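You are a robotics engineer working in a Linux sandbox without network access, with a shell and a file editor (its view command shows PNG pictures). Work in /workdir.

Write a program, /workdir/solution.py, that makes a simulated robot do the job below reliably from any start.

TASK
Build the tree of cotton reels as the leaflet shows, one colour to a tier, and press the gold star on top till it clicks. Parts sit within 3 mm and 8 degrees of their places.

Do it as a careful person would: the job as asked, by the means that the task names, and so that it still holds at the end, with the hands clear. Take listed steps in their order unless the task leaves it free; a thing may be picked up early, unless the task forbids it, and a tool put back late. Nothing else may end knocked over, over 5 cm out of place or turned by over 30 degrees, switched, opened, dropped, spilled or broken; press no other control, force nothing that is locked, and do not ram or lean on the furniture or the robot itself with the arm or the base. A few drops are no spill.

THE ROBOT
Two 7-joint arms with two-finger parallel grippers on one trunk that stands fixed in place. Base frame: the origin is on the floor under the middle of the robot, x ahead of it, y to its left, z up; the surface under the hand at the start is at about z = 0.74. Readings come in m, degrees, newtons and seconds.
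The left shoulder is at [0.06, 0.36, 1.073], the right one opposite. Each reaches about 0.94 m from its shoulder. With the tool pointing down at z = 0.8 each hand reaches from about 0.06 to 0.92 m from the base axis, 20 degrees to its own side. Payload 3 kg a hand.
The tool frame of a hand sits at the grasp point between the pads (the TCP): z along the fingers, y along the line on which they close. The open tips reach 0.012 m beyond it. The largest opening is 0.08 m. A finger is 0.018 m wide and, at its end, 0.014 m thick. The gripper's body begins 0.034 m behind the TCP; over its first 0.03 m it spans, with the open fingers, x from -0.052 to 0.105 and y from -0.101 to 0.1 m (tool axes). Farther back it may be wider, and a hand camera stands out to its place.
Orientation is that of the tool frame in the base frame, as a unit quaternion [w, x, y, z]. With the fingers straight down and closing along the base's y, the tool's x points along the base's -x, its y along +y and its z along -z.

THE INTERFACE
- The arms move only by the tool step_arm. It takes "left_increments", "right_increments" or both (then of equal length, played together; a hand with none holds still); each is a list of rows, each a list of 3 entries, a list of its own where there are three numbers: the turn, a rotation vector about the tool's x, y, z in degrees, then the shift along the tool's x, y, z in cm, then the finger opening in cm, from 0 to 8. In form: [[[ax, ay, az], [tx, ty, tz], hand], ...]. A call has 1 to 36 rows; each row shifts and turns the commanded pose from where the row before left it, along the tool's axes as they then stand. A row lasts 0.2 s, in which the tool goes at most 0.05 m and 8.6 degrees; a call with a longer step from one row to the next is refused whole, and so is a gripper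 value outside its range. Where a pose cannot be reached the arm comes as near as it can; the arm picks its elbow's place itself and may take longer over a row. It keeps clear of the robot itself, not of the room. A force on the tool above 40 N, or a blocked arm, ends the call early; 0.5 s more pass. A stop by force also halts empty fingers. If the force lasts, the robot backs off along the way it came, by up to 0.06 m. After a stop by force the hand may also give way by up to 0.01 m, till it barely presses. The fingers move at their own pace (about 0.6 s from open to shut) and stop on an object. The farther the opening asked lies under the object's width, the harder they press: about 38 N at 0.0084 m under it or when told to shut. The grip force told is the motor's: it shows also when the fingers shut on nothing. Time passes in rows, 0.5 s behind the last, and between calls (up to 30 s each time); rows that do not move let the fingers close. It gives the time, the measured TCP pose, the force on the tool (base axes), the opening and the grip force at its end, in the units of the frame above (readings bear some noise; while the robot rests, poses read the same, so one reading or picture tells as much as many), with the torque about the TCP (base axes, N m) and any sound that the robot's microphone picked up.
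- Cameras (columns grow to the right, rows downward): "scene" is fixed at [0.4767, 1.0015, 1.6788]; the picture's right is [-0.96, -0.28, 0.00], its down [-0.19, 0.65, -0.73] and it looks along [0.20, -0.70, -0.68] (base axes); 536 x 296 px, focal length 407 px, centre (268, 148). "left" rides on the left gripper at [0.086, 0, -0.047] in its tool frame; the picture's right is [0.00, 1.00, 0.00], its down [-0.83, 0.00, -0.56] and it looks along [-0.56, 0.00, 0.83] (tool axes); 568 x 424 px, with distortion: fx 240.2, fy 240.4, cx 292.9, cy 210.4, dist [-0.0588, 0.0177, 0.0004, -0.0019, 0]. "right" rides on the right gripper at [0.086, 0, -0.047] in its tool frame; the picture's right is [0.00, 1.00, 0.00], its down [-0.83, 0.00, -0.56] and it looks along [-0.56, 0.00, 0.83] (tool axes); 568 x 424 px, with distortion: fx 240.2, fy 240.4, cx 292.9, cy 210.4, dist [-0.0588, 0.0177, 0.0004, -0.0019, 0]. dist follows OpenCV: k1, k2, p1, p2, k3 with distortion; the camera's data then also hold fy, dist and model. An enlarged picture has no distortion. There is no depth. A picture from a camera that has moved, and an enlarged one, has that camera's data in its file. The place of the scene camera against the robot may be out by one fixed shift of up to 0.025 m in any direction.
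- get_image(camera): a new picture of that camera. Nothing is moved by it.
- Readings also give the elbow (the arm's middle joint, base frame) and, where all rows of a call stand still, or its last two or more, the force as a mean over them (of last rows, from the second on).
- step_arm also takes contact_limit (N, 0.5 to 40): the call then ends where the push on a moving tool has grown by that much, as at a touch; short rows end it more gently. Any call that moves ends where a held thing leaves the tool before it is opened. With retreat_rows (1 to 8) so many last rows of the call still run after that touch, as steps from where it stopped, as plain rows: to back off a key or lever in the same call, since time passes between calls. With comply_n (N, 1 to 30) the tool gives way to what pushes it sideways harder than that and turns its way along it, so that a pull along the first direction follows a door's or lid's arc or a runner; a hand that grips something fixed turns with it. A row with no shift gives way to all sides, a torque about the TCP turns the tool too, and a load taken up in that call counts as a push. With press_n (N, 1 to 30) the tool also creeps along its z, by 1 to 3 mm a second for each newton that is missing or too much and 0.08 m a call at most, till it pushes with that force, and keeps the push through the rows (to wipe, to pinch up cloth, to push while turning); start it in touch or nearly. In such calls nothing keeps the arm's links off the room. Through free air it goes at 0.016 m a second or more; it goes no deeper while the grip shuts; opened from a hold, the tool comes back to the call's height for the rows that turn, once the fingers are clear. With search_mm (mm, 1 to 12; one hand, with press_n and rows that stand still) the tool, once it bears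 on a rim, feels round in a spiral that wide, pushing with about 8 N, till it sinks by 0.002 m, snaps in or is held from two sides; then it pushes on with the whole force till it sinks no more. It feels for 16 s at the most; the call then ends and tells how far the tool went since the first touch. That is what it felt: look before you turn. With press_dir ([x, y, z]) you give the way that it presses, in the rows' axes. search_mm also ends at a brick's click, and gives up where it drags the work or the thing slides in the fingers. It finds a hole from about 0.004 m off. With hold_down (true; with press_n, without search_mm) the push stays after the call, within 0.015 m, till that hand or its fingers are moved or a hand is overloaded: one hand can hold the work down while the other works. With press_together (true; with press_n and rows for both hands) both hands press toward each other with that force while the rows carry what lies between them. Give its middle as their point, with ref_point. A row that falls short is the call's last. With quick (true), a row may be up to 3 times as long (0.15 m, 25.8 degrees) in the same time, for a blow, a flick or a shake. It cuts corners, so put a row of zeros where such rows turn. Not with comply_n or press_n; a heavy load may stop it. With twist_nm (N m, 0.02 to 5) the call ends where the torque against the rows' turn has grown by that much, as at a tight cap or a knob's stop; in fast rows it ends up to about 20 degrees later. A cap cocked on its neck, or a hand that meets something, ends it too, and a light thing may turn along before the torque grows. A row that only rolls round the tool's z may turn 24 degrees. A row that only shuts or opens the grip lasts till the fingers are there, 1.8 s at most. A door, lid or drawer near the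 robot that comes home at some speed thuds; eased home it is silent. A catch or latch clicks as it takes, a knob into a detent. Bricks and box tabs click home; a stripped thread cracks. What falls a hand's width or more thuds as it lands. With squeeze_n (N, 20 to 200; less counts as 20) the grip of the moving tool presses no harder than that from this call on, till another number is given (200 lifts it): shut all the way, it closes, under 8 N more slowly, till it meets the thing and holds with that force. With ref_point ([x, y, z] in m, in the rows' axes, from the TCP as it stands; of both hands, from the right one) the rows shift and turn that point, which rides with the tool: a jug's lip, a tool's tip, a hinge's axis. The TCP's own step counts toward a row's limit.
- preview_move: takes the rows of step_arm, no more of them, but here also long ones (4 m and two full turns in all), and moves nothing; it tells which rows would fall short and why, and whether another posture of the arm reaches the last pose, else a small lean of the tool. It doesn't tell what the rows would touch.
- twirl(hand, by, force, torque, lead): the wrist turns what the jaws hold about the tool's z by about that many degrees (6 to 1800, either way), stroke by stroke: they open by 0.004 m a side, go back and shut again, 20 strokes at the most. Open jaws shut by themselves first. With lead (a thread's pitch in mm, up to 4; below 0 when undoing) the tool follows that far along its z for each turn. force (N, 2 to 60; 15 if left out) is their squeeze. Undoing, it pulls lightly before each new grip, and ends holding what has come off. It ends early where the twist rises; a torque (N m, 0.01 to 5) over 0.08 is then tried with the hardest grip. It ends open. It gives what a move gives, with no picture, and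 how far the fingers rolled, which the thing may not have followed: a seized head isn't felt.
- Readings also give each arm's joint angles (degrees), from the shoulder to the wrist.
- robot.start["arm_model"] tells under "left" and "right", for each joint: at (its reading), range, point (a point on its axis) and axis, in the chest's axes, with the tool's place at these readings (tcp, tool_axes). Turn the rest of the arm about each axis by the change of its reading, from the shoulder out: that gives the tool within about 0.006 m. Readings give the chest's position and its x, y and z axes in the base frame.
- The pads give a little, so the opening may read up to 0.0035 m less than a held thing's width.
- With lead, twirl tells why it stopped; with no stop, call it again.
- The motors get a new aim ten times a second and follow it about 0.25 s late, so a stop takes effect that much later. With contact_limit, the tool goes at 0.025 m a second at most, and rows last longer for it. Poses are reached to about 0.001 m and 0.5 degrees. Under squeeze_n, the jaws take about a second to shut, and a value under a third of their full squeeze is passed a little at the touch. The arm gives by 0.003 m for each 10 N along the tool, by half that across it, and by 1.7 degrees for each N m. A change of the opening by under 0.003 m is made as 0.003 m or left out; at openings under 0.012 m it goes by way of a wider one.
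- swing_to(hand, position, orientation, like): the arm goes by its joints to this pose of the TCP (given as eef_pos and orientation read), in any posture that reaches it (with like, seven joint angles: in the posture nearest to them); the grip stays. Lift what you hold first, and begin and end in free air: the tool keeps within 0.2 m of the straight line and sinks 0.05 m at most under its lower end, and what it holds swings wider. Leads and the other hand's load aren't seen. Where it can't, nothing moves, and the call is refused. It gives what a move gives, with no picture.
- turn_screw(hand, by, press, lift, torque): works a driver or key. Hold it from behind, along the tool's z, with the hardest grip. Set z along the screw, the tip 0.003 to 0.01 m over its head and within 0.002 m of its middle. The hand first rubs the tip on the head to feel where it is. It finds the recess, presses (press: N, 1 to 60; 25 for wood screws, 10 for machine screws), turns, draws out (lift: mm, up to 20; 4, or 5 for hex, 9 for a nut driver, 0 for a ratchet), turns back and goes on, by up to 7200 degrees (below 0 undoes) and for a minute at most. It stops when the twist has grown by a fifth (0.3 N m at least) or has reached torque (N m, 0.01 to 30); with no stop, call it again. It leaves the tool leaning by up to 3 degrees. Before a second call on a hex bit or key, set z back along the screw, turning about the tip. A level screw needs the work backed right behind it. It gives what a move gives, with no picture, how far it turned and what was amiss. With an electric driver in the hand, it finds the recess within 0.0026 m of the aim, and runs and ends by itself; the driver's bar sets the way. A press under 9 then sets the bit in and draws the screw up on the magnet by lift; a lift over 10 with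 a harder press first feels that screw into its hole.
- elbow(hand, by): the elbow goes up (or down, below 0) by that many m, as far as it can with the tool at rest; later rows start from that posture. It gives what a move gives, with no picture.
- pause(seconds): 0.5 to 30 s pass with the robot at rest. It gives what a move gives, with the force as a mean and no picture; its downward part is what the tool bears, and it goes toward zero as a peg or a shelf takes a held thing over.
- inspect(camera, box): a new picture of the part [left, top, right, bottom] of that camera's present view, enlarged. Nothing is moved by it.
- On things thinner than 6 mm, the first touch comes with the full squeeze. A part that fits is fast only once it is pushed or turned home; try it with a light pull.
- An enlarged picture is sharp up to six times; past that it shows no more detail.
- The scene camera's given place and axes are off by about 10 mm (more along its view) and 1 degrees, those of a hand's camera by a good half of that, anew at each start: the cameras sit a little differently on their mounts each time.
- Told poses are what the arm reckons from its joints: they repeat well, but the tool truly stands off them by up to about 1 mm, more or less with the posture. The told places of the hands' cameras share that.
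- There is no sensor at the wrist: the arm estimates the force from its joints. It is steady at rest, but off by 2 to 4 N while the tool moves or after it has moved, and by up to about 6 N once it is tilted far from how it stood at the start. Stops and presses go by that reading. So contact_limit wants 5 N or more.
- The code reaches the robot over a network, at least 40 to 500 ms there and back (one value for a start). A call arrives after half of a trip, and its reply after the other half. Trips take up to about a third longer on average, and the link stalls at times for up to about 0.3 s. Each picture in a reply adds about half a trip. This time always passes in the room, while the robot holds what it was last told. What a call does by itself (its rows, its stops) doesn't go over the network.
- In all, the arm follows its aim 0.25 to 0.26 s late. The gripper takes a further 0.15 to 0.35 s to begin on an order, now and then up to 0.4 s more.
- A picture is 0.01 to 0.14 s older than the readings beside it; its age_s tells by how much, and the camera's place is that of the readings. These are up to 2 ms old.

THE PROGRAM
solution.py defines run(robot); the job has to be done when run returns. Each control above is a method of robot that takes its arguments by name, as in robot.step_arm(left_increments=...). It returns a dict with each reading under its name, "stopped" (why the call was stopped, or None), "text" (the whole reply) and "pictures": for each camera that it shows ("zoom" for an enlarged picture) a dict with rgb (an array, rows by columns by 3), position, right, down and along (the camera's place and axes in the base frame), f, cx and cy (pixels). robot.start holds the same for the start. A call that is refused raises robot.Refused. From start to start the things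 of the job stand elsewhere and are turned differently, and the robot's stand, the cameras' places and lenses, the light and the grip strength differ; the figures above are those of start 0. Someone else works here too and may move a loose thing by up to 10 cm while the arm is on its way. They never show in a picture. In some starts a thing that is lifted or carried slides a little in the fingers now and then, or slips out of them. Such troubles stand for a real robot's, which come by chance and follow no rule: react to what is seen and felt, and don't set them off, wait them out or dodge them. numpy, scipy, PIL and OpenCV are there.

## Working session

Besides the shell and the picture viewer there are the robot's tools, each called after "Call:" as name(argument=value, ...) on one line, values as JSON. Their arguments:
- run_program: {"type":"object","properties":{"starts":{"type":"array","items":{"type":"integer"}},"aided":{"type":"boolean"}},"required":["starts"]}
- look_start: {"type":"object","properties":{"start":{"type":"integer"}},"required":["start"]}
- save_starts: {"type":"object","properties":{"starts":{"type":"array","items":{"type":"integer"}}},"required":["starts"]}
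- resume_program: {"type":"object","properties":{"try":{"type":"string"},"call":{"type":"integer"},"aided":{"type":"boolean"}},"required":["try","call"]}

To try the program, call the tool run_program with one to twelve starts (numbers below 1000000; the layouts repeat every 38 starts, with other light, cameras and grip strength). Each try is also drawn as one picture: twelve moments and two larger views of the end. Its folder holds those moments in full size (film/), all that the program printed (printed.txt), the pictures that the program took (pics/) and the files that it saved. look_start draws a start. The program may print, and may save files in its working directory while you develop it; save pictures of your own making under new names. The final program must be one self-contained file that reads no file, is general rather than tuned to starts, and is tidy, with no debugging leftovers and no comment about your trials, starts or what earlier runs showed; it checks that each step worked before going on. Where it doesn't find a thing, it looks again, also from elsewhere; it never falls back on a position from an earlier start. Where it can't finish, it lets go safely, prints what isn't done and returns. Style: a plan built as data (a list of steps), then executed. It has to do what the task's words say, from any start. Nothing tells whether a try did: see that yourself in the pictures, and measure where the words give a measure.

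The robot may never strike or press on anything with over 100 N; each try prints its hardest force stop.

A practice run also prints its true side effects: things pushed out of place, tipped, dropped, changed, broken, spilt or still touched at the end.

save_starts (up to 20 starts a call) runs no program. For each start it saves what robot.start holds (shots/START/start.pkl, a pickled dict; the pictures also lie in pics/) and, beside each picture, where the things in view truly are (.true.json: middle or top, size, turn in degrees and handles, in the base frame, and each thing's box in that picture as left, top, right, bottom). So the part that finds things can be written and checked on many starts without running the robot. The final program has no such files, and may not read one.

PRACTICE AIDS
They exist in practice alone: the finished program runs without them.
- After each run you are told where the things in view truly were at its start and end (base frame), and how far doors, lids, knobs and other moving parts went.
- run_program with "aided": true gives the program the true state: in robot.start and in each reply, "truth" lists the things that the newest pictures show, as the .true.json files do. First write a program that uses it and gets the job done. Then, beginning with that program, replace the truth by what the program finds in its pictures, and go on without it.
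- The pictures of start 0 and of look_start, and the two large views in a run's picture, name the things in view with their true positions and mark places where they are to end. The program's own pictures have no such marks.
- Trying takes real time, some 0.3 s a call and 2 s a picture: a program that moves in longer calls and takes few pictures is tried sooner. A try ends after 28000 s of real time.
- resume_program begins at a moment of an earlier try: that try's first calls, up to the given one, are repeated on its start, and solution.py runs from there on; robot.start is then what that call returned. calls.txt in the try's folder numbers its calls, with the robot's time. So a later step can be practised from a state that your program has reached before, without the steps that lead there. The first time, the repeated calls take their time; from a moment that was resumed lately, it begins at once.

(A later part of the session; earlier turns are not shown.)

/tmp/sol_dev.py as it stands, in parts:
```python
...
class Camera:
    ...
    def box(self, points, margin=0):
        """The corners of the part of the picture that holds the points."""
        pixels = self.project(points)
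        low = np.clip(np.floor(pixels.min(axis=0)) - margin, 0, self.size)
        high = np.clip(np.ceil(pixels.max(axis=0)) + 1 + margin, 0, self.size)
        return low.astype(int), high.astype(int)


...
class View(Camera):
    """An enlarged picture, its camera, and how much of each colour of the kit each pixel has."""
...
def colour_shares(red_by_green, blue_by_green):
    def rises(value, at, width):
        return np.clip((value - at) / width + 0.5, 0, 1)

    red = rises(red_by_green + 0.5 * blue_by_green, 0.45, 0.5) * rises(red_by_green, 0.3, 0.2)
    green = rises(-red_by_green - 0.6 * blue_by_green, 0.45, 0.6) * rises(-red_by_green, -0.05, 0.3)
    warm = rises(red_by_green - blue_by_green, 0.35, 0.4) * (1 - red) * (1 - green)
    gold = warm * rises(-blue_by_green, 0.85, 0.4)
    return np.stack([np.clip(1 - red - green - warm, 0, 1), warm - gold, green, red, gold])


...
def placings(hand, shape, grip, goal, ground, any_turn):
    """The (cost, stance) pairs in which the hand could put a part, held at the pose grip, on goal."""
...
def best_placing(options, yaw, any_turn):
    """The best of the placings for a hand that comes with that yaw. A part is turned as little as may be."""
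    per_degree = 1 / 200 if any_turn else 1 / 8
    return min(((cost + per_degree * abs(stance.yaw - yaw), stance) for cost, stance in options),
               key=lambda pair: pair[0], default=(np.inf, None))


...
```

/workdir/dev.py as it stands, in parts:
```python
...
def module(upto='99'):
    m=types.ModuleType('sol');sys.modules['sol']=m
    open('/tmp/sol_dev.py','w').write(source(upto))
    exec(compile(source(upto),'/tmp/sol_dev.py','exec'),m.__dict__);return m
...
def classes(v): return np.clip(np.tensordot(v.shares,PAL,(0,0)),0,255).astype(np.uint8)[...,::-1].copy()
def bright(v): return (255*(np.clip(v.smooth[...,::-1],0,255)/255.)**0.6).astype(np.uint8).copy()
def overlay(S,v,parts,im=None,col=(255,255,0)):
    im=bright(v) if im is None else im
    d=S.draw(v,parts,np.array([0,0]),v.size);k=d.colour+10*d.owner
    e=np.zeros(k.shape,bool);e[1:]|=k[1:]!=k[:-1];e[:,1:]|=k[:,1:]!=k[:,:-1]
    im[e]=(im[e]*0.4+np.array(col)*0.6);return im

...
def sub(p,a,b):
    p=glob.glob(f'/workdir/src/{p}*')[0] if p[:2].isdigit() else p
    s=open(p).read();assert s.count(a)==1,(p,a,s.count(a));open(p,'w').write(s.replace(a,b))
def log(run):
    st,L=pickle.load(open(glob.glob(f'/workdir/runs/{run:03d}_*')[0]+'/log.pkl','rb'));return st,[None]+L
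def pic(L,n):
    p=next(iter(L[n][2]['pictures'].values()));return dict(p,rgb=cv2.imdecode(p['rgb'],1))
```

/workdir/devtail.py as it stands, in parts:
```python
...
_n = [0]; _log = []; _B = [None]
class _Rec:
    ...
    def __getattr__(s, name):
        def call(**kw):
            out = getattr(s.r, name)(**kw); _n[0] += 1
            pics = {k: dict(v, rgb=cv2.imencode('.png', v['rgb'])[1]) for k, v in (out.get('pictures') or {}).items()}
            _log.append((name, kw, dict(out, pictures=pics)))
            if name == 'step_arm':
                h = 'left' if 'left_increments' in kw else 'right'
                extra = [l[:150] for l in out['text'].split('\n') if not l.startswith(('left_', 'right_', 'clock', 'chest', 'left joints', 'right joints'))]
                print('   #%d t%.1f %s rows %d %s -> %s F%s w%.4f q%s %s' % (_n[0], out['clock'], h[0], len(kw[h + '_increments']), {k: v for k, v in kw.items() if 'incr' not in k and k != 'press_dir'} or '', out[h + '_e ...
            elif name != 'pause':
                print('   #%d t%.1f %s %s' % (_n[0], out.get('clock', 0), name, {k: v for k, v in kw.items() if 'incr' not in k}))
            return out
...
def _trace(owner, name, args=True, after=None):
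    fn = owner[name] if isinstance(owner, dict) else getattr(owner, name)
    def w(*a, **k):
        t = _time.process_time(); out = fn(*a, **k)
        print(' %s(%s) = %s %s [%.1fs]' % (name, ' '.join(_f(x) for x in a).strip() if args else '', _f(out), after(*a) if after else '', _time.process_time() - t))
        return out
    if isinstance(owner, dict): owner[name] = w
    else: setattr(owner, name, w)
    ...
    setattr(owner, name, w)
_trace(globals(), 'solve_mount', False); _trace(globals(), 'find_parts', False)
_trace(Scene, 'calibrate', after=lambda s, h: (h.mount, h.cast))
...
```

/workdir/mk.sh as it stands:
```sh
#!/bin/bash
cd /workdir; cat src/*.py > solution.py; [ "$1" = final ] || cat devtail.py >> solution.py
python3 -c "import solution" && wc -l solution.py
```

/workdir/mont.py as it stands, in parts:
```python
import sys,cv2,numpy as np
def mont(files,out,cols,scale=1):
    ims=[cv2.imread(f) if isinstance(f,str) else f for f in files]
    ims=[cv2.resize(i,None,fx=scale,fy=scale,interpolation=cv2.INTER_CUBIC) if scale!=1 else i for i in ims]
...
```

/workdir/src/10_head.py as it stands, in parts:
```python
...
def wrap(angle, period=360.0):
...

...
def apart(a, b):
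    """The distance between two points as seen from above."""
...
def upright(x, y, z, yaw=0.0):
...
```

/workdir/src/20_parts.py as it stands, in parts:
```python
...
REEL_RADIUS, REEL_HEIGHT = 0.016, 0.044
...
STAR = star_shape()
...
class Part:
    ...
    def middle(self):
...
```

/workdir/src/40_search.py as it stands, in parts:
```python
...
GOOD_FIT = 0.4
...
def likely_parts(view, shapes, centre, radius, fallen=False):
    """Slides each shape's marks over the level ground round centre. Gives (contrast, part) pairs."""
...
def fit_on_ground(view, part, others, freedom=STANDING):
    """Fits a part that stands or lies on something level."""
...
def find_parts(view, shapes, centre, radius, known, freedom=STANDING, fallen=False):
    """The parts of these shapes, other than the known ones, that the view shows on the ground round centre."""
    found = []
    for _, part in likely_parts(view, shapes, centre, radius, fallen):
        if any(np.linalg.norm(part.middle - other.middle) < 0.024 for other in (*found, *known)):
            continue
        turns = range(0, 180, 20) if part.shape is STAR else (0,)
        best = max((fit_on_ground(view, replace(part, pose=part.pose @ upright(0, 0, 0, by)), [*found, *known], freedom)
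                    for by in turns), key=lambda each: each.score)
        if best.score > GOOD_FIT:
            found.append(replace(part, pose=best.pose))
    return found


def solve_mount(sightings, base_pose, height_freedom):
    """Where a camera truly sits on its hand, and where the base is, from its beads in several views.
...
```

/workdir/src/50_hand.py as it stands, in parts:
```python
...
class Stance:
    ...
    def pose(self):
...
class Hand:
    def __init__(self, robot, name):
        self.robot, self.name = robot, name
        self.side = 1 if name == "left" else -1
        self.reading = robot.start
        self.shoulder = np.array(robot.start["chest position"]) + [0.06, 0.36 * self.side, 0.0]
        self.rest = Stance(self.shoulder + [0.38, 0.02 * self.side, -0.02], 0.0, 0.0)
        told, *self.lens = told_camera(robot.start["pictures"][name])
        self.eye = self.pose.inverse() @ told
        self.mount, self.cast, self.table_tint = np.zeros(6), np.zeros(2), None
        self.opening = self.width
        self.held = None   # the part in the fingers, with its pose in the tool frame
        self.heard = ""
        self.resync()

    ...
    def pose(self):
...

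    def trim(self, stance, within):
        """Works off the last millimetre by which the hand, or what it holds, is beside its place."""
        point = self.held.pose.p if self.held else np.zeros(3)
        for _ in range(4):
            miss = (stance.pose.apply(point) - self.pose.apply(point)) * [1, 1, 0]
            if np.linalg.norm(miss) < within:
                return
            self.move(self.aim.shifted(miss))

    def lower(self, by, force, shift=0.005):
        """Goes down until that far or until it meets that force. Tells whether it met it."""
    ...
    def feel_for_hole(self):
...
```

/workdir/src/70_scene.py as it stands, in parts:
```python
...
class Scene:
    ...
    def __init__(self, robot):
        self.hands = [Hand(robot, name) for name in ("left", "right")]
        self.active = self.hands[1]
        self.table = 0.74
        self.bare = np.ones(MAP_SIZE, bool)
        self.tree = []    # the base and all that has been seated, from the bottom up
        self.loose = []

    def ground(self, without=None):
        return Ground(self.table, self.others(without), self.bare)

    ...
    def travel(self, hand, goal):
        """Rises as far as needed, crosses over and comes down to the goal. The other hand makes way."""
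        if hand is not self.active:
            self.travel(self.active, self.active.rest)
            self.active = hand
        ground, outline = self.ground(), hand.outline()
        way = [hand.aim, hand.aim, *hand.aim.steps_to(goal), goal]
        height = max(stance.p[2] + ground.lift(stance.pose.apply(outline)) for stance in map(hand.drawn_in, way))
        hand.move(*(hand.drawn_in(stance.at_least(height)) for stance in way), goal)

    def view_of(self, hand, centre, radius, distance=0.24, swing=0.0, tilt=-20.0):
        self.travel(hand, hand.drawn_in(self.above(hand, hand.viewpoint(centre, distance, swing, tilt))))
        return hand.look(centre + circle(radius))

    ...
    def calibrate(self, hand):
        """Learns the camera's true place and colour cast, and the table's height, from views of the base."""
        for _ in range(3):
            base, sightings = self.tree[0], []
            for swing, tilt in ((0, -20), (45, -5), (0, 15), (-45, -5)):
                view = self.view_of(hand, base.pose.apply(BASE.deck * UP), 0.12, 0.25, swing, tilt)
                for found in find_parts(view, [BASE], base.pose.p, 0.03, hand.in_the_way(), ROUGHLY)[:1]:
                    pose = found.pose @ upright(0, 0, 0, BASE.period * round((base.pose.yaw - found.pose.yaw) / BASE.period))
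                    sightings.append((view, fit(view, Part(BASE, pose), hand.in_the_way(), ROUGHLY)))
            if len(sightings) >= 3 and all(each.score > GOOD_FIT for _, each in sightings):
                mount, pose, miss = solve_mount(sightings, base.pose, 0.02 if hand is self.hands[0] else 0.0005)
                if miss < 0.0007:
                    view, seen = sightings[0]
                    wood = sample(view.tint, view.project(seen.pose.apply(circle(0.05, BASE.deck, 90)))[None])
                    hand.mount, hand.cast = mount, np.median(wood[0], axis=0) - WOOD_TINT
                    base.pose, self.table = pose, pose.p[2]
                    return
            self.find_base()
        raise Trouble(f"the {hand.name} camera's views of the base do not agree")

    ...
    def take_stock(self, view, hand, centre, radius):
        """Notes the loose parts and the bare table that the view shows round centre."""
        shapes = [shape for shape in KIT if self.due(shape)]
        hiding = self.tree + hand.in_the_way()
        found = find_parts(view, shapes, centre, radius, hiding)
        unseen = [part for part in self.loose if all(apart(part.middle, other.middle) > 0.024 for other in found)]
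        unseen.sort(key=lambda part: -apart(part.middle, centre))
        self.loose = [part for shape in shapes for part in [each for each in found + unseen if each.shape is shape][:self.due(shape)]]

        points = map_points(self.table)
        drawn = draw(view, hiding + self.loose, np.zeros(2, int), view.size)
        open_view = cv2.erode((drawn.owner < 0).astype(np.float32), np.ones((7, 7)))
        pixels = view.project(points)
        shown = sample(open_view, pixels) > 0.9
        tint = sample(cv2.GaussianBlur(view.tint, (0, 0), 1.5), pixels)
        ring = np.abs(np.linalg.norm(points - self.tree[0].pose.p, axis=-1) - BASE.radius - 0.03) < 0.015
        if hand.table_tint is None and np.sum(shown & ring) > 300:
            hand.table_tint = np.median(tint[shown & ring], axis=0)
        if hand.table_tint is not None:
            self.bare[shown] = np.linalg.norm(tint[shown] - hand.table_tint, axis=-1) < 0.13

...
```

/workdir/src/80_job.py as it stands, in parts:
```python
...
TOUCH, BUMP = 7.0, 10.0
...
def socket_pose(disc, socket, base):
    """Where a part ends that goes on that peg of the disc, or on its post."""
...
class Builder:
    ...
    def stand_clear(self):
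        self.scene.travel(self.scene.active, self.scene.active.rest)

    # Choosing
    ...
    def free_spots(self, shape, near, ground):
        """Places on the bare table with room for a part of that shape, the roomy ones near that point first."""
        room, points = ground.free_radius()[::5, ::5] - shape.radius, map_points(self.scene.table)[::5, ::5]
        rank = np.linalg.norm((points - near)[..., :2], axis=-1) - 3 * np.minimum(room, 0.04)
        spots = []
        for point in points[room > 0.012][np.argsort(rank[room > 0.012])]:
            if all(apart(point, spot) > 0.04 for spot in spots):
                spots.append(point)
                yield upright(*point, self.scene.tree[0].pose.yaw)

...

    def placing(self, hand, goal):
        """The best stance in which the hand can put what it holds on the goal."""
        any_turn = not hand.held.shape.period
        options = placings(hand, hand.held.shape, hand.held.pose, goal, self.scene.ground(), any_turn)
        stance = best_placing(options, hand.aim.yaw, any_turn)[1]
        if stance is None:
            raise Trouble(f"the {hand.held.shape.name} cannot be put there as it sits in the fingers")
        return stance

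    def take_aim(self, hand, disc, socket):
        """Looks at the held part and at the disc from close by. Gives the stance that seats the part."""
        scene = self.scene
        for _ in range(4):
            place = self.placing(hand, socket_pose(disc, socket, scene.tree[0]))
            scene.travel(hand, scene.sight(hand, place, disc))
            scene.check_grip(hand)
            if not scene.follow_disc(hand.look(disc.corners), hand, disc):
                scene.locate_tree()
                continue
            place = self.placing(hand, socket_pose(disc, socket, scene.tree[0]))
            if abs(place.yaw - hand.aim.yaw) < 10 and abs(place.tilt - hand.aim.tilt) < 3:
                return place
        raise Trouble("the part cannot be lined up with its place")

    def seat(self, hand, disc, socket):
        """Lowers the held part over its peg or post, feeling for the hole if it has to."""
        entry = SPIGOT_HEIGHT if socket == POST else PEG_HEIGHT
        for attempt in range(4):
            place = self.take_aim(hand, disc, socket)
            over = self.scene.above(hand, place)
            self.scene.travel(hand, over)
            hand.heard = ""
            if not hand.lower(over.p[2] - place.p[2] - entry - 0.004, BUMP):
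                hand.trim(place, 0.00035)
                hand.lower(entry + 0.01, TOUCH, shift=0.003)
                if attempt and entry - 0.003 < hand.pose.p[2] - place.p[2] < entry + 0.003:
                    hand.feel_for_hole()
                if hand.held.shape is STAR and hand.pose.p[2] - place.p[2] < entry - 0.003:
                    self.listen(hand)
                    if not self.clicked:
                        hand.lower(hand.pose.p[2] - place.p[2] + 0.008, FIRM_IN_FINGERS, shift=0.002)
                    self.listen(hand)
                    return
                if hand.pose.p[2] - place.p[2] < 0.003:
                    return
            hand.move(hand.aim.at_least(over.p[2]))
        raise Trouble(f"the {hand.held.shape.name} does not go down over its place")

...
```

View /workdir/runs/011_start0/film.png

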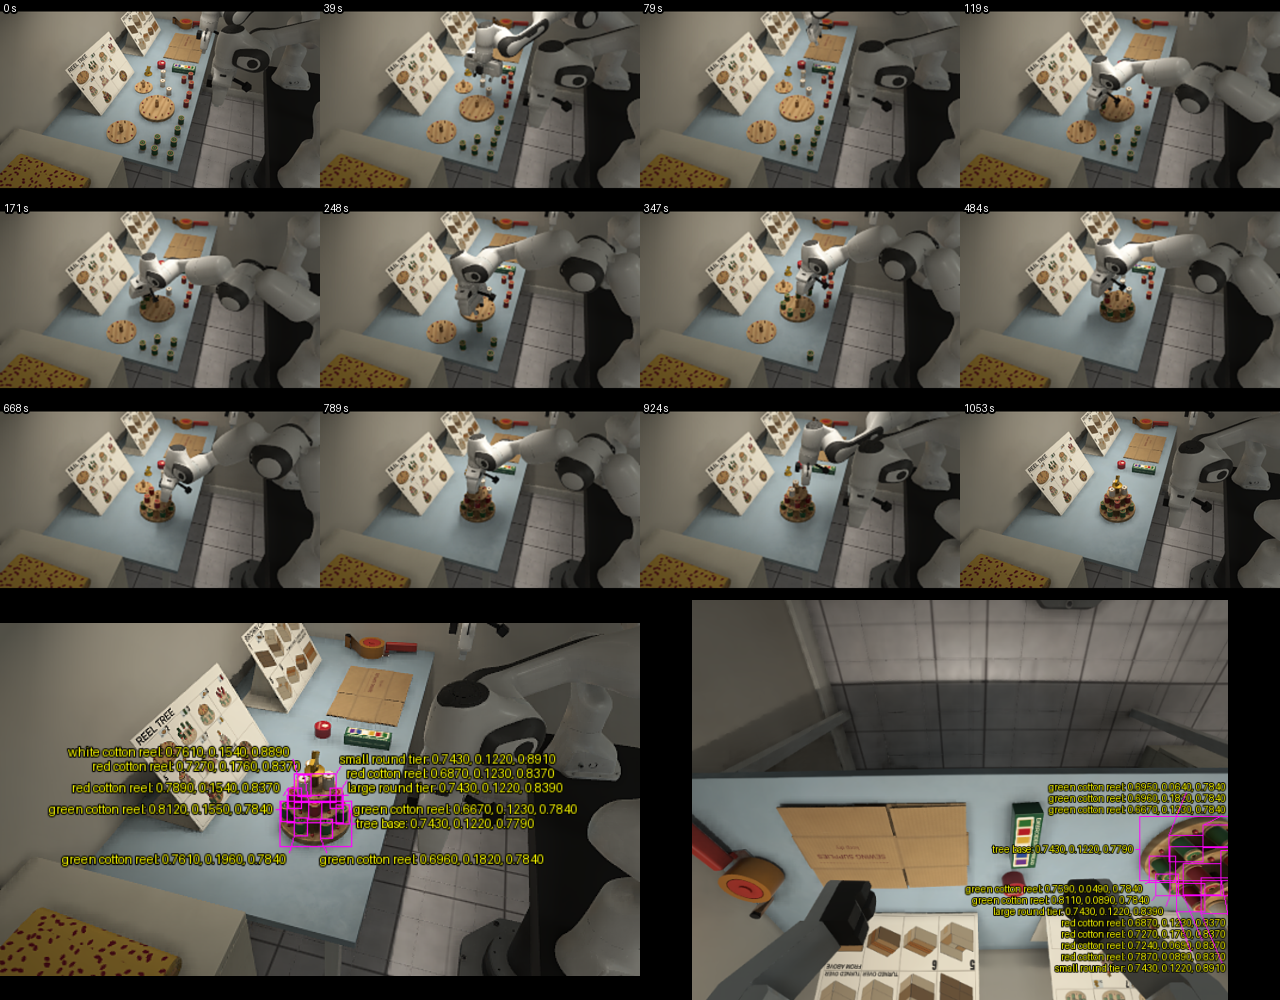

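```bash
cd /workdir && cat > t8.py <<'E'
from dev import *
st,L=log(11)
prev=None
for n,e in enumerate(L):
    if e and e[0]=='step_arm':
        h='left' if 'left_increments' in e[1] else 'right'
        r=e[2];q=np.round(r[h+'_joint angles']).astype(int)
        if prev is None or prev[0]!=h or np.abs(prev[1]-q)[[0,2,4]].max()>22:
            print(n,h[0],r[h+'_eef_pos'],q,r[h+'_elbow'])
            prev=h,q
print([j['range'] for j in st['arm_model']['left']['joints']] if 'joints' in st['arm_model']['left'] else st['arm_model']['left'])
E
python3 t8.py
```

```text
1 r [0.4396, -0.38, 1.0535] [  7 -29  -9 150  -5  59   1] [-0.02, -0.3829, 1.389]
2 l [0.731, 0.2795, 0.9564] [ 4 43  4 68  0 88  7] [0.3361, 0.3369, 1.246]
18 r [0.7031, 0.0885, 0.9215] [31 56  8 55 -7 70  2] [0.3179, -0.1928, 1.1828]
30 r [0.4402, -0.3801, 1.0527] [ 19 -30 -21 150 -12  60   7] [-0.0181, -0.4193, 1.3839]
31 l [0.7314, 0.28, 0.9575] [ 0 44 10 69 -4 88  9] [0.337, 0.348, 1.2459]
38 r [0.7126, -0.0814, 0.9564] [27 46 -9 64 12 84 18] [0.3191, -0.2408, 1.2331]
44 r [0.4399, -0.3801, 1.0523] [ 17 -30 -19 150 -11  59   6] [-0.0191, -0.412, 1.386]
45 l [0.602, 0.1803, 0.899] [  6  28  14 104  -7  69   4] [0.2759, 0.3189, 1.3149]
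306 l [0.5994, 0.0509, 0.8295] [ 33  32  -3 111   2  36  59] [0.2628, 0.2351, 1.296]
359 l [0.439, 0.3781, 1.0519] [  0 -29  -2 150  -1  58  -1] [-0.0191, 0.3631, 1.3901]
360 r [0.6104, -0.1152, 0.9003] [30 32 -7 96  4 72 -3] [0.2719, -0.2499, 1.2961]
364 l [0.605, -0.1179, 0.8291] [ 30  49  14  82 -14  50  19] [0.3019, 0.1959, 1.2191]
374 l [0.7255, 0.1746, 0.8845] [ 6 38 11 93 -9 50 -9] [0.3129, 0.3162, 1.274]
389 r [0.6632, -0.1494, 0.9002] [26 39 -9 85  6 76 -4] [0.2999, -0.2549, 1.268]
436 l [0.6267, -0.2004, 0.8291] [ 33  61  19  63 -21  51   9] [0.3089, 0.1657, 1.1559]
467 l [0.7415, 0.1242, 0.9019] [  9  42  14  83 -11  57   6] [0.3251, 0.2999, 1.2541]
482 r [0.8771, -0.0335, 0.8356] [  14   72   13   52  -31   24 -156] [0.3711, -0.262, 1.0971]
491 r [0.6219, 0.2481, 0.9189] [  50   53    0   68  -40   43 -104] [0.2511, -0.1272, 1.199]
494 r [0.6195, -0.0097, 0.8601] [ 45  32 -16 115 -65  11 -85] [0.2418, -0.211, 1.3]
503 r [0.6253, -0.0091, 0.9007] [ 41  45 -14  76   9  81  -5] [0.2819, -0.19, 1.2409]
506 r [0.4367, -0.3795, 1.0535] [ 27 -33 -28 150 -18  61  12] [-0.0221, -0.446, 1.3771]
508 l [0.6178, -0.0097, 0.8303] [ 18  40  17  99 -16  43  43] [0.3039, 0.2531, 1.2631]
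537 l [0.7142, -0.0206, 0.8323] [ 13  58  29  71 -41  59 -84] [0.3502, 0.254, 1.1799]
574 l [0.7604, 0.1545, 0.9669] [-22  51  50  77 -16  66 -84] [0.3429, 0.4079, 1.2288]
596 l [0.4404, 0.3811, 1.0528] [-47 -38  41 149  26  64 -25] [0.003, 0.2189, 1.3618]
597 r [0.7759, -0.1819, 0.8984] [ 26  55 -21  60  17  78  -7] [0.3463, -0.254, 1.19]
626 r [0.4398, -0.38, 1.0525] [ 34 -34 -34 149 -21  62  14] [-0.016, -0.4669, 1.3719]
627 l [0.7361, 0.1261, 1.0185] [ -2  56  46  49 -34 101  12] [0.3558, 0.312, 1.2009]
631 l [0.4399, 0.381, 1.0532] [-48 -38  42 149  28  64 -26] [0.0029, 0.213, 1.3589]
632 r [0.8391, -0.1891, 0.8878] [ 26  60 -25  58  24  62  -9] [0.3528, -0.2529, 1.169]
635 r [0.8991, -0.1729, 0.8332] [  24   67  -17   60  -11   26 -133] [0.364, -0.251, 1.1209]
644 r [0.6093, 0.0202, 0.8624] [  70   38  -38  118  -24    4 -112] [0.1889, -0.145, 1.282]
653 r [0.6171, 0.0224, 0.9001] [ 60  54 -41  70  30  87 -15] [0.251, -0.132, 1.2071]
662 r [0.4403, -0.3802, 1.0521] [ 52 -44 -50 148 -35  68  26] [-0.0039, -0.5429, 1.3361]
663 l [0.6119, 0.0205, 0.831] [-108  -48  134  102   44   50    5] [0.2, 0.1179, 1.2419]
686 l [0.4399, 0.3802, 1.052] [-50 -39  44 149  29  65 -27] [0.005, 0.2041, 1.3551]
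{'at': [5.34, -26.49, 6.42, 147.76, 3.37, 58.65, 9.29], 'range': [[-164.0, 164.0], [-99.0, 99.0], [-164.0, 164.0], [6.0, 174.0], [-164.0, 164.0], [-33.0, 179.0], [-209.0, 119.0]], 'point': [[0.06, 0.36, 0.0], [0.06, 0.36, 0.0], [-0.0803, 0.3731, 0.2828], [-0.0081, 0.3571, 0.3194], [0.3569, 0.2921, 0.1898], [0.3569, 0.2921, 0.1898], [0.4437, 0.2778, 0.0828]], 'axis': [[0.0, 0.0, -1.0], [0.093, 0.9957, 0.0], [0.4441, -0.0415, -0.895], [0.1921, 0.9801, 0.0499], [-0.8425, 0.1387, 0.5206], [0.1623, 0.9868, -0.0003], [0.0003, 0.0002, 1.0]], 'slides': [False, False, False, False, False, False, False], 'tcp': [0.4437, 0.2778, -0.0172], 'tool_axes': [[-1.0, 0.0009, 0.0003], [0.0009, 1.0, -0.0002], [-0.0003, -0.0002, -1.0]]}
```

```bash
cd /workdir && grep -n "inspect\|star" runs/011_start0/printed.txt | tail -48 | cut -c1-170
```

```text
662:   #562 t0.0 inspect {'camera': 'left', 'box': [242, 186, 340, 317]}
666:   #565 t0.0 inspect {'camera': 'left', 'box': [93, 0, 492, 326]}
667: find_parts() = [<white reel [ 0.7726 -0.0825  0.7403] y0.8 l0.1>, <white reel [ 0.7962 -0.1746  0.7405] y-0.1 l0.0>, <star [ 0.8973 -0.1736  0.7407] y165.8 l0.0>]  [
670:   #568 t0.0 inspect {'camera': 'left', 'box': [238, 108, 344, 251]}
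675:   #573 t0.0 inspect {'camera': 'left', 'box': [225, 206, 355, 380]}
680:   #576 t0.0 inspect {'camera': 'left', 'box': [230, 192, 355, 382]}
682:   #578 t0.0 inspect {'camera': 'left', 'box': [184, 94, 375, 280]}
691:   #585 t0.0 inspect {'camera': 'left', 'box': [230, 191, 354, 380]}
693:   #587 t0.0 inspect {'camera': 'left', 'box': [184, 95, 375, 282]}
702:   #595 t0.0 inspect {'camera': 'left', 'box': [237, 131, 348, 280]}
707:   #600 t0.0 inspect {'camera': 'right', 'box': [99, 0, 485, 346]}
708: find_parts() = [<white reel [ 0.7964 -0.1735  0.7403] y-2.1 l0.0>, <star [ 0.8981 -0.1735  0.7405] y167.2 l0.0>]  [0.8s]
711:   #603 t0.0 inspect {'camera': 'right', 'box': [241, 141, 340, 273]}
716:   #608 t0.0 inspect {'camera': 'right', 'box': [226, 212, 354, 398]}
721:   #611 t0.0 inspect {'camera': 'right', 'box': [225, 202, 354, 401]}
723:   #613 t0.0 inspect {'camera': 'right', 'box': [188, 132, 369, 309]}
736:   #625 t0.0 inspect {'camera': 'right', 'box': [237, 156, 341, 298]}
741:   #630 t0.0 inspect {'camera': 'left', 'box': [155, 59, 428, 322]}
749:   #634 t0.0 inspect {'camera': 'right', 'box': [88, 0, 499, 316]}
750: find_parts() = [<star [ 0.8981 -0.1723  0.7404] y163.5 l0.0>]  [0.8s]
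751: relay(<star [ 0.8981 -0.1723  0.7404] y163.5 l0.0> [0.7424 0.1231 0.9135] y-0.2 l0.0) = Carry(6.99 right <star [ 0.8981 -0.1723  0.7404] y163.5 l0.0> St([ 0.8981 -0.
752: choose_carry(star [0.7424 0.1231 0.9135] y-0.2 l0.0) = Carry(6.99 right <star [ 0.8981 -0.1723  0.7404] y163.5 l0.0> St([ 0.8981 -0.1723  0.7856] y163.5 t-35.0) -> [
754:   #637 t0.0 inspect {'camera': 'right', 'box': [223, 213, 355, 336]}
755: look_at(right <star [ 0.8981 -0.1723  0.7404] y163.5 l0.0>) = Fit([ 0.8964 -0.1739  0.7407] y166.3 l0.0 s0.86)  [0.1s]
760:   #643 t0.0 inspect {'camera': 'right', 'box': [195, 215, 381, 402]}
761: look_at(right <star [ 0.8964 -0.1739  0.7407] y166.3 l0.0>) = Fit([ 0.8967 -0.1741  0.7408] y166.1 l0.0 s0.48)  [0.1s]
762: pick() = None <star [-0.0252 -0.0001  0.0376] y-179.7 l145.0> [0.3s]
764:   #646 t0.0 inspect {'camera': 'right', 'box': [195, 215, 381, 401]}
765: check_grip(right) = None scores [0.62, 0.61, 0.63, 0.12, 0.44, 0.13, 0.64, 0.62, 0.21, 0.26, 0.64, 0.08] held <star [-0.0253  0.0002  0.0375] y-179.9 l145.0> [1.3s]
773:   #655 t0.0 inspect {'camera': 'right', 'box': [106, 0, 481, 365]}
774: find_parts() = [<star [0.611  0.0213 0.7404] y122.9 l0.0>]  [0.4s]
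775: relay(<star [0.611  0.0213 0.7404] y122.9 l0.0> [0.7424 0.1231 0.9135] y-0.2 l0.0) = Carry(inf None None None -> None)  [0.4s]
776:Trying again: neither hand can get at the star
781:   #661 t0.0 inspect {'camera': 'right', 'box': [105, 0, 481, 365]}
782: find_parts() = [<star [0.6103 0.0205 0.7404] y-0.7 l0.0>]  [0.4s]
783: choose_carry(star [0.7424 0.1231 0.9135] y-0.2 l0.0) = Carry(1.59 left <star [0.6103 0.0205 0.7404] y-0.7 l0.0> St([0.6103 0.0205 0.7857] y-0.7 t0.0) -> [0.7424 0.12
786:   #665 t0.0 inspect {'camera': 'left', 'box': [220, 133, 362, 296]}
787: look_at(left <star [0.6103 0.0205 0.7404] y-0.7 l0.0>) = Fit([0.6109 0.0196 0.7408] y-0.7 l0.0 s0.77)  [0.1s]
792:   #671 t0.0 inspect {'camera': 'left', 'box': [197, 172, 386, 411]}
793: look_at(left <star [0.6109 0.0196 0.7408] y-0.7 l0.0>) = Fit([0.6106 0.0193 0.7411] y-0.3 l0.1 s0.68)  [0.1s]
794: pick() = None <star [ 0.0007 -0.0001  0.046 ] y179.7 l179.9> [0.3s]
797:   #674 t0.0 inspect {'camera': 'left', 'box': [196, 165, 385, 411]}
798: check_grip(left) = None scores [0.61, 0.65, 0.51, 0.43, 0.61, 0.49, 0.61, 0.35, 0.24, 0.35, 0.6, 0.36] held <star [ 0.0007 -0.0002  0.0461] y179.7 l179.8> [1.3s]
799:   #676 t0.0 inspect {'camera': 'left', 'box': [204, 85, 376, 247]}
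809:   #685 t0.0 inspect {'camera': 'left', 'box': [215, 145, 369, 326]}
810: look_at(left <star [0.7428 0.1224 0.9135] y-0.3 l0.0>) = Fit([0.7422 0.1222 0.9131] y-0.6 l0.0 s0.68)  [0.2s]
811:Done: put the star on the post of the small tier
812:Done: press the star till it clicks
```

```bash
cd /workdir && cat > t9.py <<'E'
from dev import *
from mont import mont
S=module();st,L=log(11)
import re
txt=open('runs/011_start0/printed.txt').read()
print([l[:200] for l in txt.split('\n') if 'calibrate' in l])
E
python3 t9.py
```

```text
[' calibrate(left) = None (array([-0.001 , -0.0005,  0.0015, -0.4541, -0.4397,  0.017 ]), array([0.0243, 0.0099])) [0.8s]', ' calibrate(right) = None (array([-0.0014,  0.0031,  0.006 ,  0.4402, -0.0915,  0.066 ]), array([-0.0087,  0.0209])) [0.9s]']
```

```bash
cd /workdir && cat > t9.py <<'E'
from dev import *
from mont import mont
S=module();st,L=log(11)
M={'left':(np.array([-0.001 , -0.0005,  0.0015, -0.4541, -0.4397,  0.017 ]), np.array([0.0243, 0.0099])),'right':(np.array([-0.0014,  0.0031,  0.006 ,  0.4402, -0.0915,  0.066 ]), np.array([-0.0087,  0.0209]))}
cases=[(634,(0.8981,-0.1723,0.7404,163.5)),(637,(0.8964,-0.1739,0.7407,166.3)),(643,(0.8967,-0.1741,0.7408,166.1)),(655,(0.6103,0.0205,0.7404,-0.7)),(665,(0.6109,0.0196,0.7408,-0.7)),(671,(0.6106,0.0193,0.7411,-0.3)),(685,(0.7422,0.1222,0.9131,-0.6))]
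ims=[]
for n,p in cases:
    v=S.View(pic(L,n),*M[L[n][1]['camera']]);part=S.Part(S.STAR,S.upright(*p))
    lo,hi=v.box(part.corners,12)
    for im in (bright(v),overlay(S,v,[part]),classes(v)):
        ims.append(cv2.resize(im[lo[1]:hi[1],lo[0]:hi[0]],(300,300),interpolation=cv2.INTER_CUBIC))
mont(ims,'v/star.png',6,1)
E
python3 t9.py
```

```text
(no output)
```

View /workdir/v/star.png

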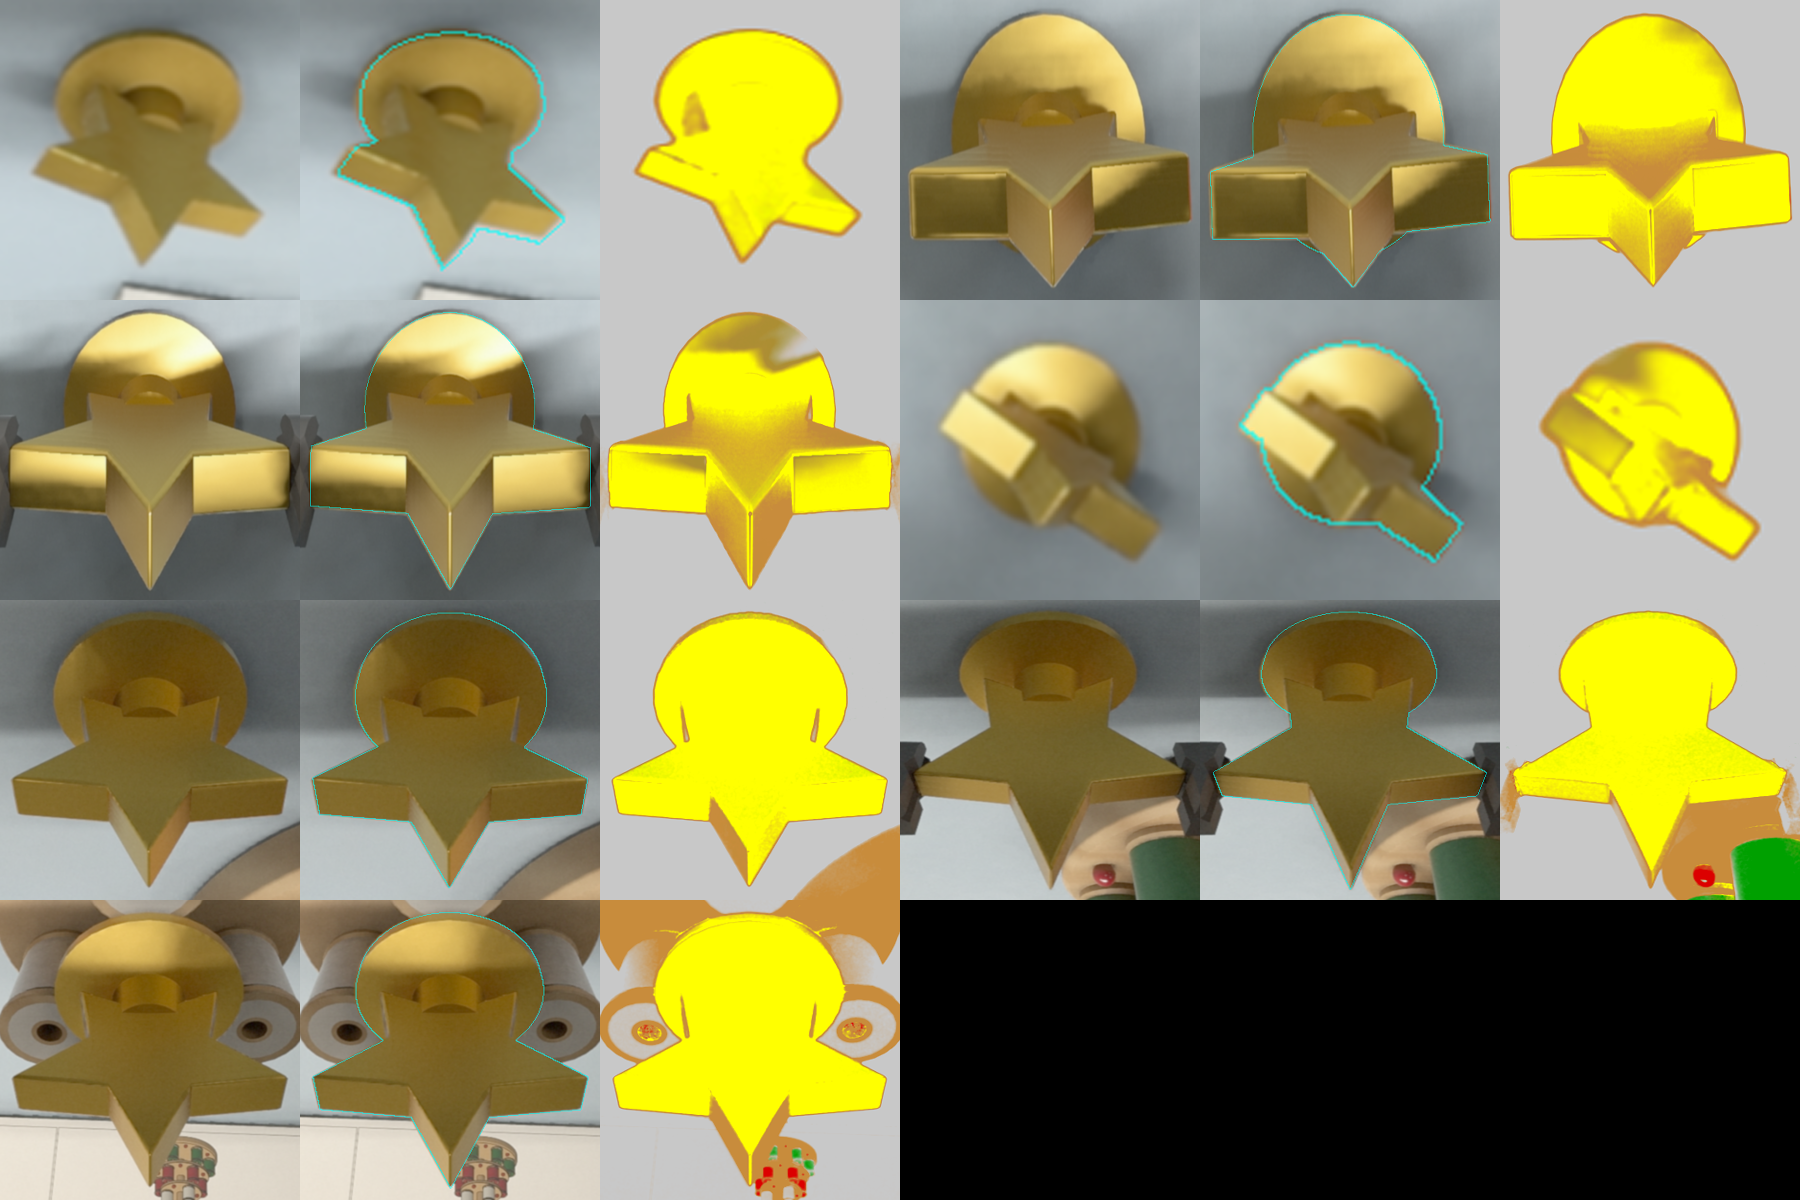

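```bash
cd /workdir && cat > t10.py <<'E'
from dev import *
S=module();st,L=log(11)
M={'left':(np.array([-0.001 , -0.0005,  0.0015, -0.4541, -0.4397,  0.017 ]), np.array([0.0243, 0.0099])),'right':(np.array([-0.0014,  0.0031,  0.006 ,  0.4402, -0.0915,  0.066 ]), np.array([-0.0087,  0.0209]))}
cases=[(565,(0.8967,-0.1741,0.7404,166.1)),(600,(0.8967,-0.1741,0.7404,166.1)),(634,(0.8981,-0.1723,0.7404,163.5)),(637,(0.8964,-0.1739,0.7407,166.3)),(643,(0.8967,-0.1741,0.7408,166.1)),(655,(0.6103,0.0205,0.7404,-0.7)),(661,(0.6103,0.0205,0.7404,-0.7)),(665,(0.6109,0.0196,0.7408,-0.7)),(671,(0.6106,0.0193,0.7411,-0.3)),(685,(0.7422,0.1222,0.9131,-0.6))]
for mix in (0,0.5,0.65):
  print('mix',mix)
  for n,p in cases:
    v=S.View(pic(L,n),*M[L[n][1]['camera']]);part=S.Part(S.STAR,S.upright(*p))
    v.shares[4]+=mix*v.shares[1]
    f=S.fit_on_ground(v,part,[])
    s=''
    if n in (565,600,634,655,661):
        fits=[S.fit_on_ground(v,S.Part(S.STAR,part.pose@S.upright(0.001,0.001,0,by+7)),[]) for by in range(0,180,20)]
        s=' '.join('%d:%.2f'%(S.wrap(g.pose.yaw,180),g.score) for g in fits)
        s+=str([(round(float(c),2),np.round(q.pose.p,3),round(q.pose.yaw)) for c,q in S.likely_parts(v,[S.STAR],part.pose.p,0.14)][:3])
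    print(n,np.round(f.pose.p,4),round(f.pose.yaw,1),round(f.score,2),s)
E
python3 t10.py
```

```text
mix 0
565 [ 0.8977 -0.1744  0.7404] 166.2 0.63 -8:0.60 13:0.60 25:0.51 53:0.43 72:0.44 -86:0.44 -65:0.49 -46:0.42 -24:0.59[(0.44, array([ 0.892, -0.171,  0.74 ]), -35)]
600 [ 0.8981 -0.1735  0.7404] 167.4 0.4 -8:0.49 12:0.30 31:0.28 54:0.26 74:0.30 -89:0.33 -68:0.38 -47:0.35 -22:0.43[(0.5, array([ 0.894, -0.173,  0.74 ]), 85), (0.26, array([ 0.924, -0.162,  0.74 ]), 65)]
634 [ 0.8982 -0.1722  0.7403] 163.5 0.55 -16:0.56 10:0.35 26:0.29 51:0.35 70:0.39 89:0.40 -70:0.42 -48:0.42 -17:0.53[(0.51, array([ 0.894, -0.172,  0.74 ]), 85), (0.27, array([ 0.934, -0.175,  0.74 ]), 85)]
637 [ 0.8965 -0.174   0.741 ] 166.4 0.85 
643 [ 0.8967 -0.1741  0.7409] 166.2 0.54 
655 [0.6104 0.0205 0.7403] -0.6 0.44 0:0.49 27:0.36 44:0.30 66:0.26 87:0.32 -76:0.43 -56:0.46 -31:0.49 -5:0.42[(0.41, array([0.61, 0.02, 0.74]), -15)]
661 [0.6104 0.0206 0.7403] -0.3 0.45 0:0.49 27:0.34 46:0.28 66:0.28 88:0.32 -75:0.37 -55:0.46 -29:0.44 -4:0.44[(0.41, array([0.61, 0.02, 0.74]), -15)]
665 [0.6109 0.0196 0.741 ] -0.6 0.78 
671 [0.6107 0.0192 0.741 ] -0.3 0.65 
685 [0.7423 0.1221 0.913 ] -0.6 0.69 
mix 0.5
565 [ 0.8967 -0.1739  0.7403] 165.8 0.95 -9:0.95 7:0.83 30:0.74 52:0.65 75:0.68 -84:0.66 -66:0.74 -45:0.75 -23:0.85[(0.45, array([ 0.892, -0.171,  0.74 ]), 85)]
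600 [ 0.8972 -0.1725  0.7402] 165.2 0.83 -13:0.81 10:0.47 30:0.42 51:0.44 74:0.51 -85:0.55 -66:0.54 -45:0.52 -16:0.80[(0.57, array([ 0.894, -0.173,  0.74 ]), 85)]
634 [ 0.8976 -0.173   0.7401] 165.4 0.95 -14:0.96 5:0.54 29:0.40 51:0.41 76:0.53 89:0.59 -70:0.57 -44:0.57 -14:0.96[(0.54, array([ 0.895, -0.174,  0.74 ]), -65)]
637 [ 0.8965 -0.174   0.7412] 166.7 0.9 
643 [ 0.8967 -0.174   0.7411] 166.0 0.85 
655 [0.611  0.021  0.7404] -0.4 0.93 0:0.93 25:0.54 48:0.48 67:0.44 88:0.52 -73:0.59 -52:0.61 -33:0.62 0:0.94[(0.57, array([0.61, 0.02, 0.74]), -15)]
661 [0.6109 0.021  0.7404] -0.5 0.93 0:0.94 24:0.56 47:0.52 66:0.46 88:0.52 -72:0.59 -52:0.61 -32:0.63 -10:0.70[(0.57, array([0.61, 0.02, 0.74]), -15)]
665 [0.6106 0.0196 0.7413] -0.6 0.95 
671 [0.6103 0.0193 0.7412] -0.2 0.74 
685 [0.7422 0.1221 0.9132] -0.6 0.84 
mix 0.65
565 [ 0.8968 -0.1738  0.7403] 166.9 0.95 -9:0.94 7:0.82 30:0.73 52:0.66 74:0.68 -84:0.66 -66:0.75 -45:0.75 -22:0.90[(0.48, array([ 0.892, -0.171,  0.74 ]), 85)]
600 [ 0.8971 -0.1725  0.7403] 165.4 0.86 -13:0.85 9:0.48 31:0.43 52:0.46 74:0.52 -85:0.55 -66:0.59 -44:0.51 -15:0.87[(0.59, array([ 0.894, -0.173,  0.74 ]), 85)]
634 [ 0.8974 -0.1731  0.7403] 165.7 0.99 -13:0.99 3:0.57 30:0.40 52:0.43 75:0.53 89:0.59 -71:0.60 -48:0.57 -14:0.99[(0.55, array([ 0.895, -0.174,  0.74 ]), -65)]
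637 [ 0.8965 -0.1739  0.7413] 166.6 0.89 
643 [ 0.8966 -0.1741  0.7411] 166.0 0.83 
655 [0.6109 0.021  0.7405] -0.6 0.97 0:0.97 24:0.56 47:0.50 65:0.44 86:0.51 -73:0.59 -54:0.61 -33:0.62 -11:0.67[(0.62, array([0.61, 0.02, 0.74]), -15)]
661 [0.6109 0.021  0.7405] -0.7 0.97 0:0.97 25:0.55 45:0.49 65:0.46 87:0.53 -73:0.58 -53:0.61 -33:0.61 -12:0.68[(0.61, array([0.61, 0.02, 0.74]), -15)]
665 [0.6105 0.0196 0.7413] -0.6 0.95 
671 [0.6102 0.0192 0.7413] -0.1 0.8 
685 [0.7421 0.1221 0.9132] -0.5 0.78 
```

```bash
cd /workdir && cat > e1.py <<'E'
from dev import sub
sub('30','''    gold = warm * rises(-blue_by_green, 0.85, 0.4)
    return np.stack([np.clip(1 - red - green - warm, 0, 1), warm - gold, green, red, gold])''',
'''    yellow = warm * rises(-blue_by_green, 0.85, 0.4)
    gold = (warm + yellow) / 2   # where it mirrors the table, gold looks like wood
    return np.stack([np.clip(1 - red - green - warm, 0, 1), warm - yellow, green, red, gold])''')
sub('40','''        if best.score > GOOD_FIT:
            found.append''','''        if best.score > (0.68 if part.shape is STAR else GOOD_FIT):
            found.append''')
sub('50','''self.shoulder + [0.38, 0.02 * self.side, -0.02]''','''self.shoulder + [0.36, 0.13 * self.side, -0.02]''')
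sub('50','''    def trim(self, stance, within):''','''    def unwind(self):
        """Brings the arm back to a posture like the one it began in. The elbow wanders during work."""
        x, y, z, w = Rotation.from_matrix(self.aim.pose.R).as_quat()
        with suppress(self.robot.Refused):
            self.reading = self.robot.swing_to(hand=self.name, position=self.aim.p.tolist(), orientation=[w, x, y, z],
                                               like=list(self.robot.start[f"{self.name}_joint angles"]))
            self.commanded = self.aim.pose

    def trim(self, stance, within):''')
sub('70','''            self.travel(self.active, self.active.rest)
            self.active = hand
''','''            self.park()
            self.active = hand
''')
sub('70','''    def view_of(self''','''    def park(self):
        self.travel(self.active, self.active.rest)
        self.active.unwind()

    def view_of(self''')
sub('70','''                mount, pose, miss = solve_mount(sightings, base.pose, 0.02 if hand is self.hands[0] else 0.0005)''',
'''                first = hand is self.hands[0]
                mount, pose, miss = solve_mount(sightings, base.pose, 0.02 if first else 0.0005)''')
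sub('70','''                    base.pose, self.table = pose, pose.p[2]
''','''                    self.table = pose.p[2] if first else (self.table + pose.p[2]) / 2
                    base.pose = upright(*pose.p[:2], self.table, pose.yaw)
''')
sub('70','''        self.loose = []

''','''        self.loose = []
        self.stood = []   # places where parts have been seen to stand: all between them is table

''')
sub('70','''        unseen = [part for''','''        self.stood += [part.middle[:2] for part in found]
        unseen = [part for''')
sub('80','''        self.scene.travel(self.scene.active, self.scene.active.rest)
''','''        self.scene.park()
''')
sub('80','''        spots = []
        for point in points[room > 0.012][np.argsort(rank[room > 0.012])]:
            if all(apart(point, spot) > 0.04 for spot in spots):
''','''        spots, hull = [], cv2.convexHull(np.float32(self.scene.stood))
        for point in points[room > 0.012][np.argsort(rank[room > 0.012])]:
            inside = cv2.pointPolygonTest(hull, point[:2].tolist(), True) >= shape.radius - REEL_RADIUS
            if inside and all(apart(point, spot) > 0.04 for spot in spots):
''')
sub('80','''    def placing(self, hand, goal):
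        """The best stance in which the hand can put what it holds on the goal."""
        any_turn = not hand.held.shape.period
        options = placings(hand, hand.held.shape, hand.held.pose, goal, self.scene.ground(), any_turn)
        stance = best_placing(options, hand.aim.yaw, any_turn)[1]''','''    def placing(self, hand, goal, keep_yaw=False):
        """The best stance in which the hand can put what it holds on the goal."""
        any_turn = not hand.held.shape.period
        options = placings(hand, hand.held.shape, hand.held.pose, goal, self.scene.ground(), any_turn)
        stance = best_placing(options, hand.aim.yaw, any_turn and not keep_yaw)[1]''')
sub('80','''            place = self.placing(hand, socket_pose(disc, socket, scene.tree[0]))
            if abs(''','''            place = self.placing(hand, socket_pose(disc, socket, scene.tree[0]), keep_yaw=True)
            if abs(''')
sub('80','''                    hand.feel_for_hole()
''','''                    hand.feel_for_hole()
                if 0.003 < hand.pose.p[2] - place.p[2] < entry - 0.002 and hand.held.shape is not STAR:
                    hand.lower(hand.pose.p[2] - place.p[2] + 0.006, TOUCH, shift=0.003)
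''')
sub('devtail.py','''_trace(globals(), 'solve_mount', False); _trace(globals(), 'find_parts', False)''',
'''def _scores(view, shapes, centre, radius, known, *a):
    return ''
_fp0 = find_parts
def find_parts(*a, **k):
    _last.clear(); out = _fp0(*a, **k)
    sc = {id(f.pose): f.score for f in _last}
    print(' find_parts: ' + ' '.join('<%s %s y%.0f l%.0f s%.2f>' % (p.shape.name, p.pose.p.round(3), p.pose.yaw, p.pose.lean, sc.get(id(p.pose), -1)) for p in out)); return out
_trace(globals(), 'solve_mount', False)''')
sub('devtail.py','''            elif name != 'pause':''','''            elif name == 'swing_to':
                print('   #%d t%.1f swing_to %s %s q%s' % (_n[0], out['clock'], kw['hand'], out[kw['hand'] + '_eef_pos'], out[kw['hand'] + '_joint angles']), out['stopped'] or '')
            elif name != 'pause':''')
E
python3 e1.py && ./mk.sh
```

```text
1489 solution.py
```

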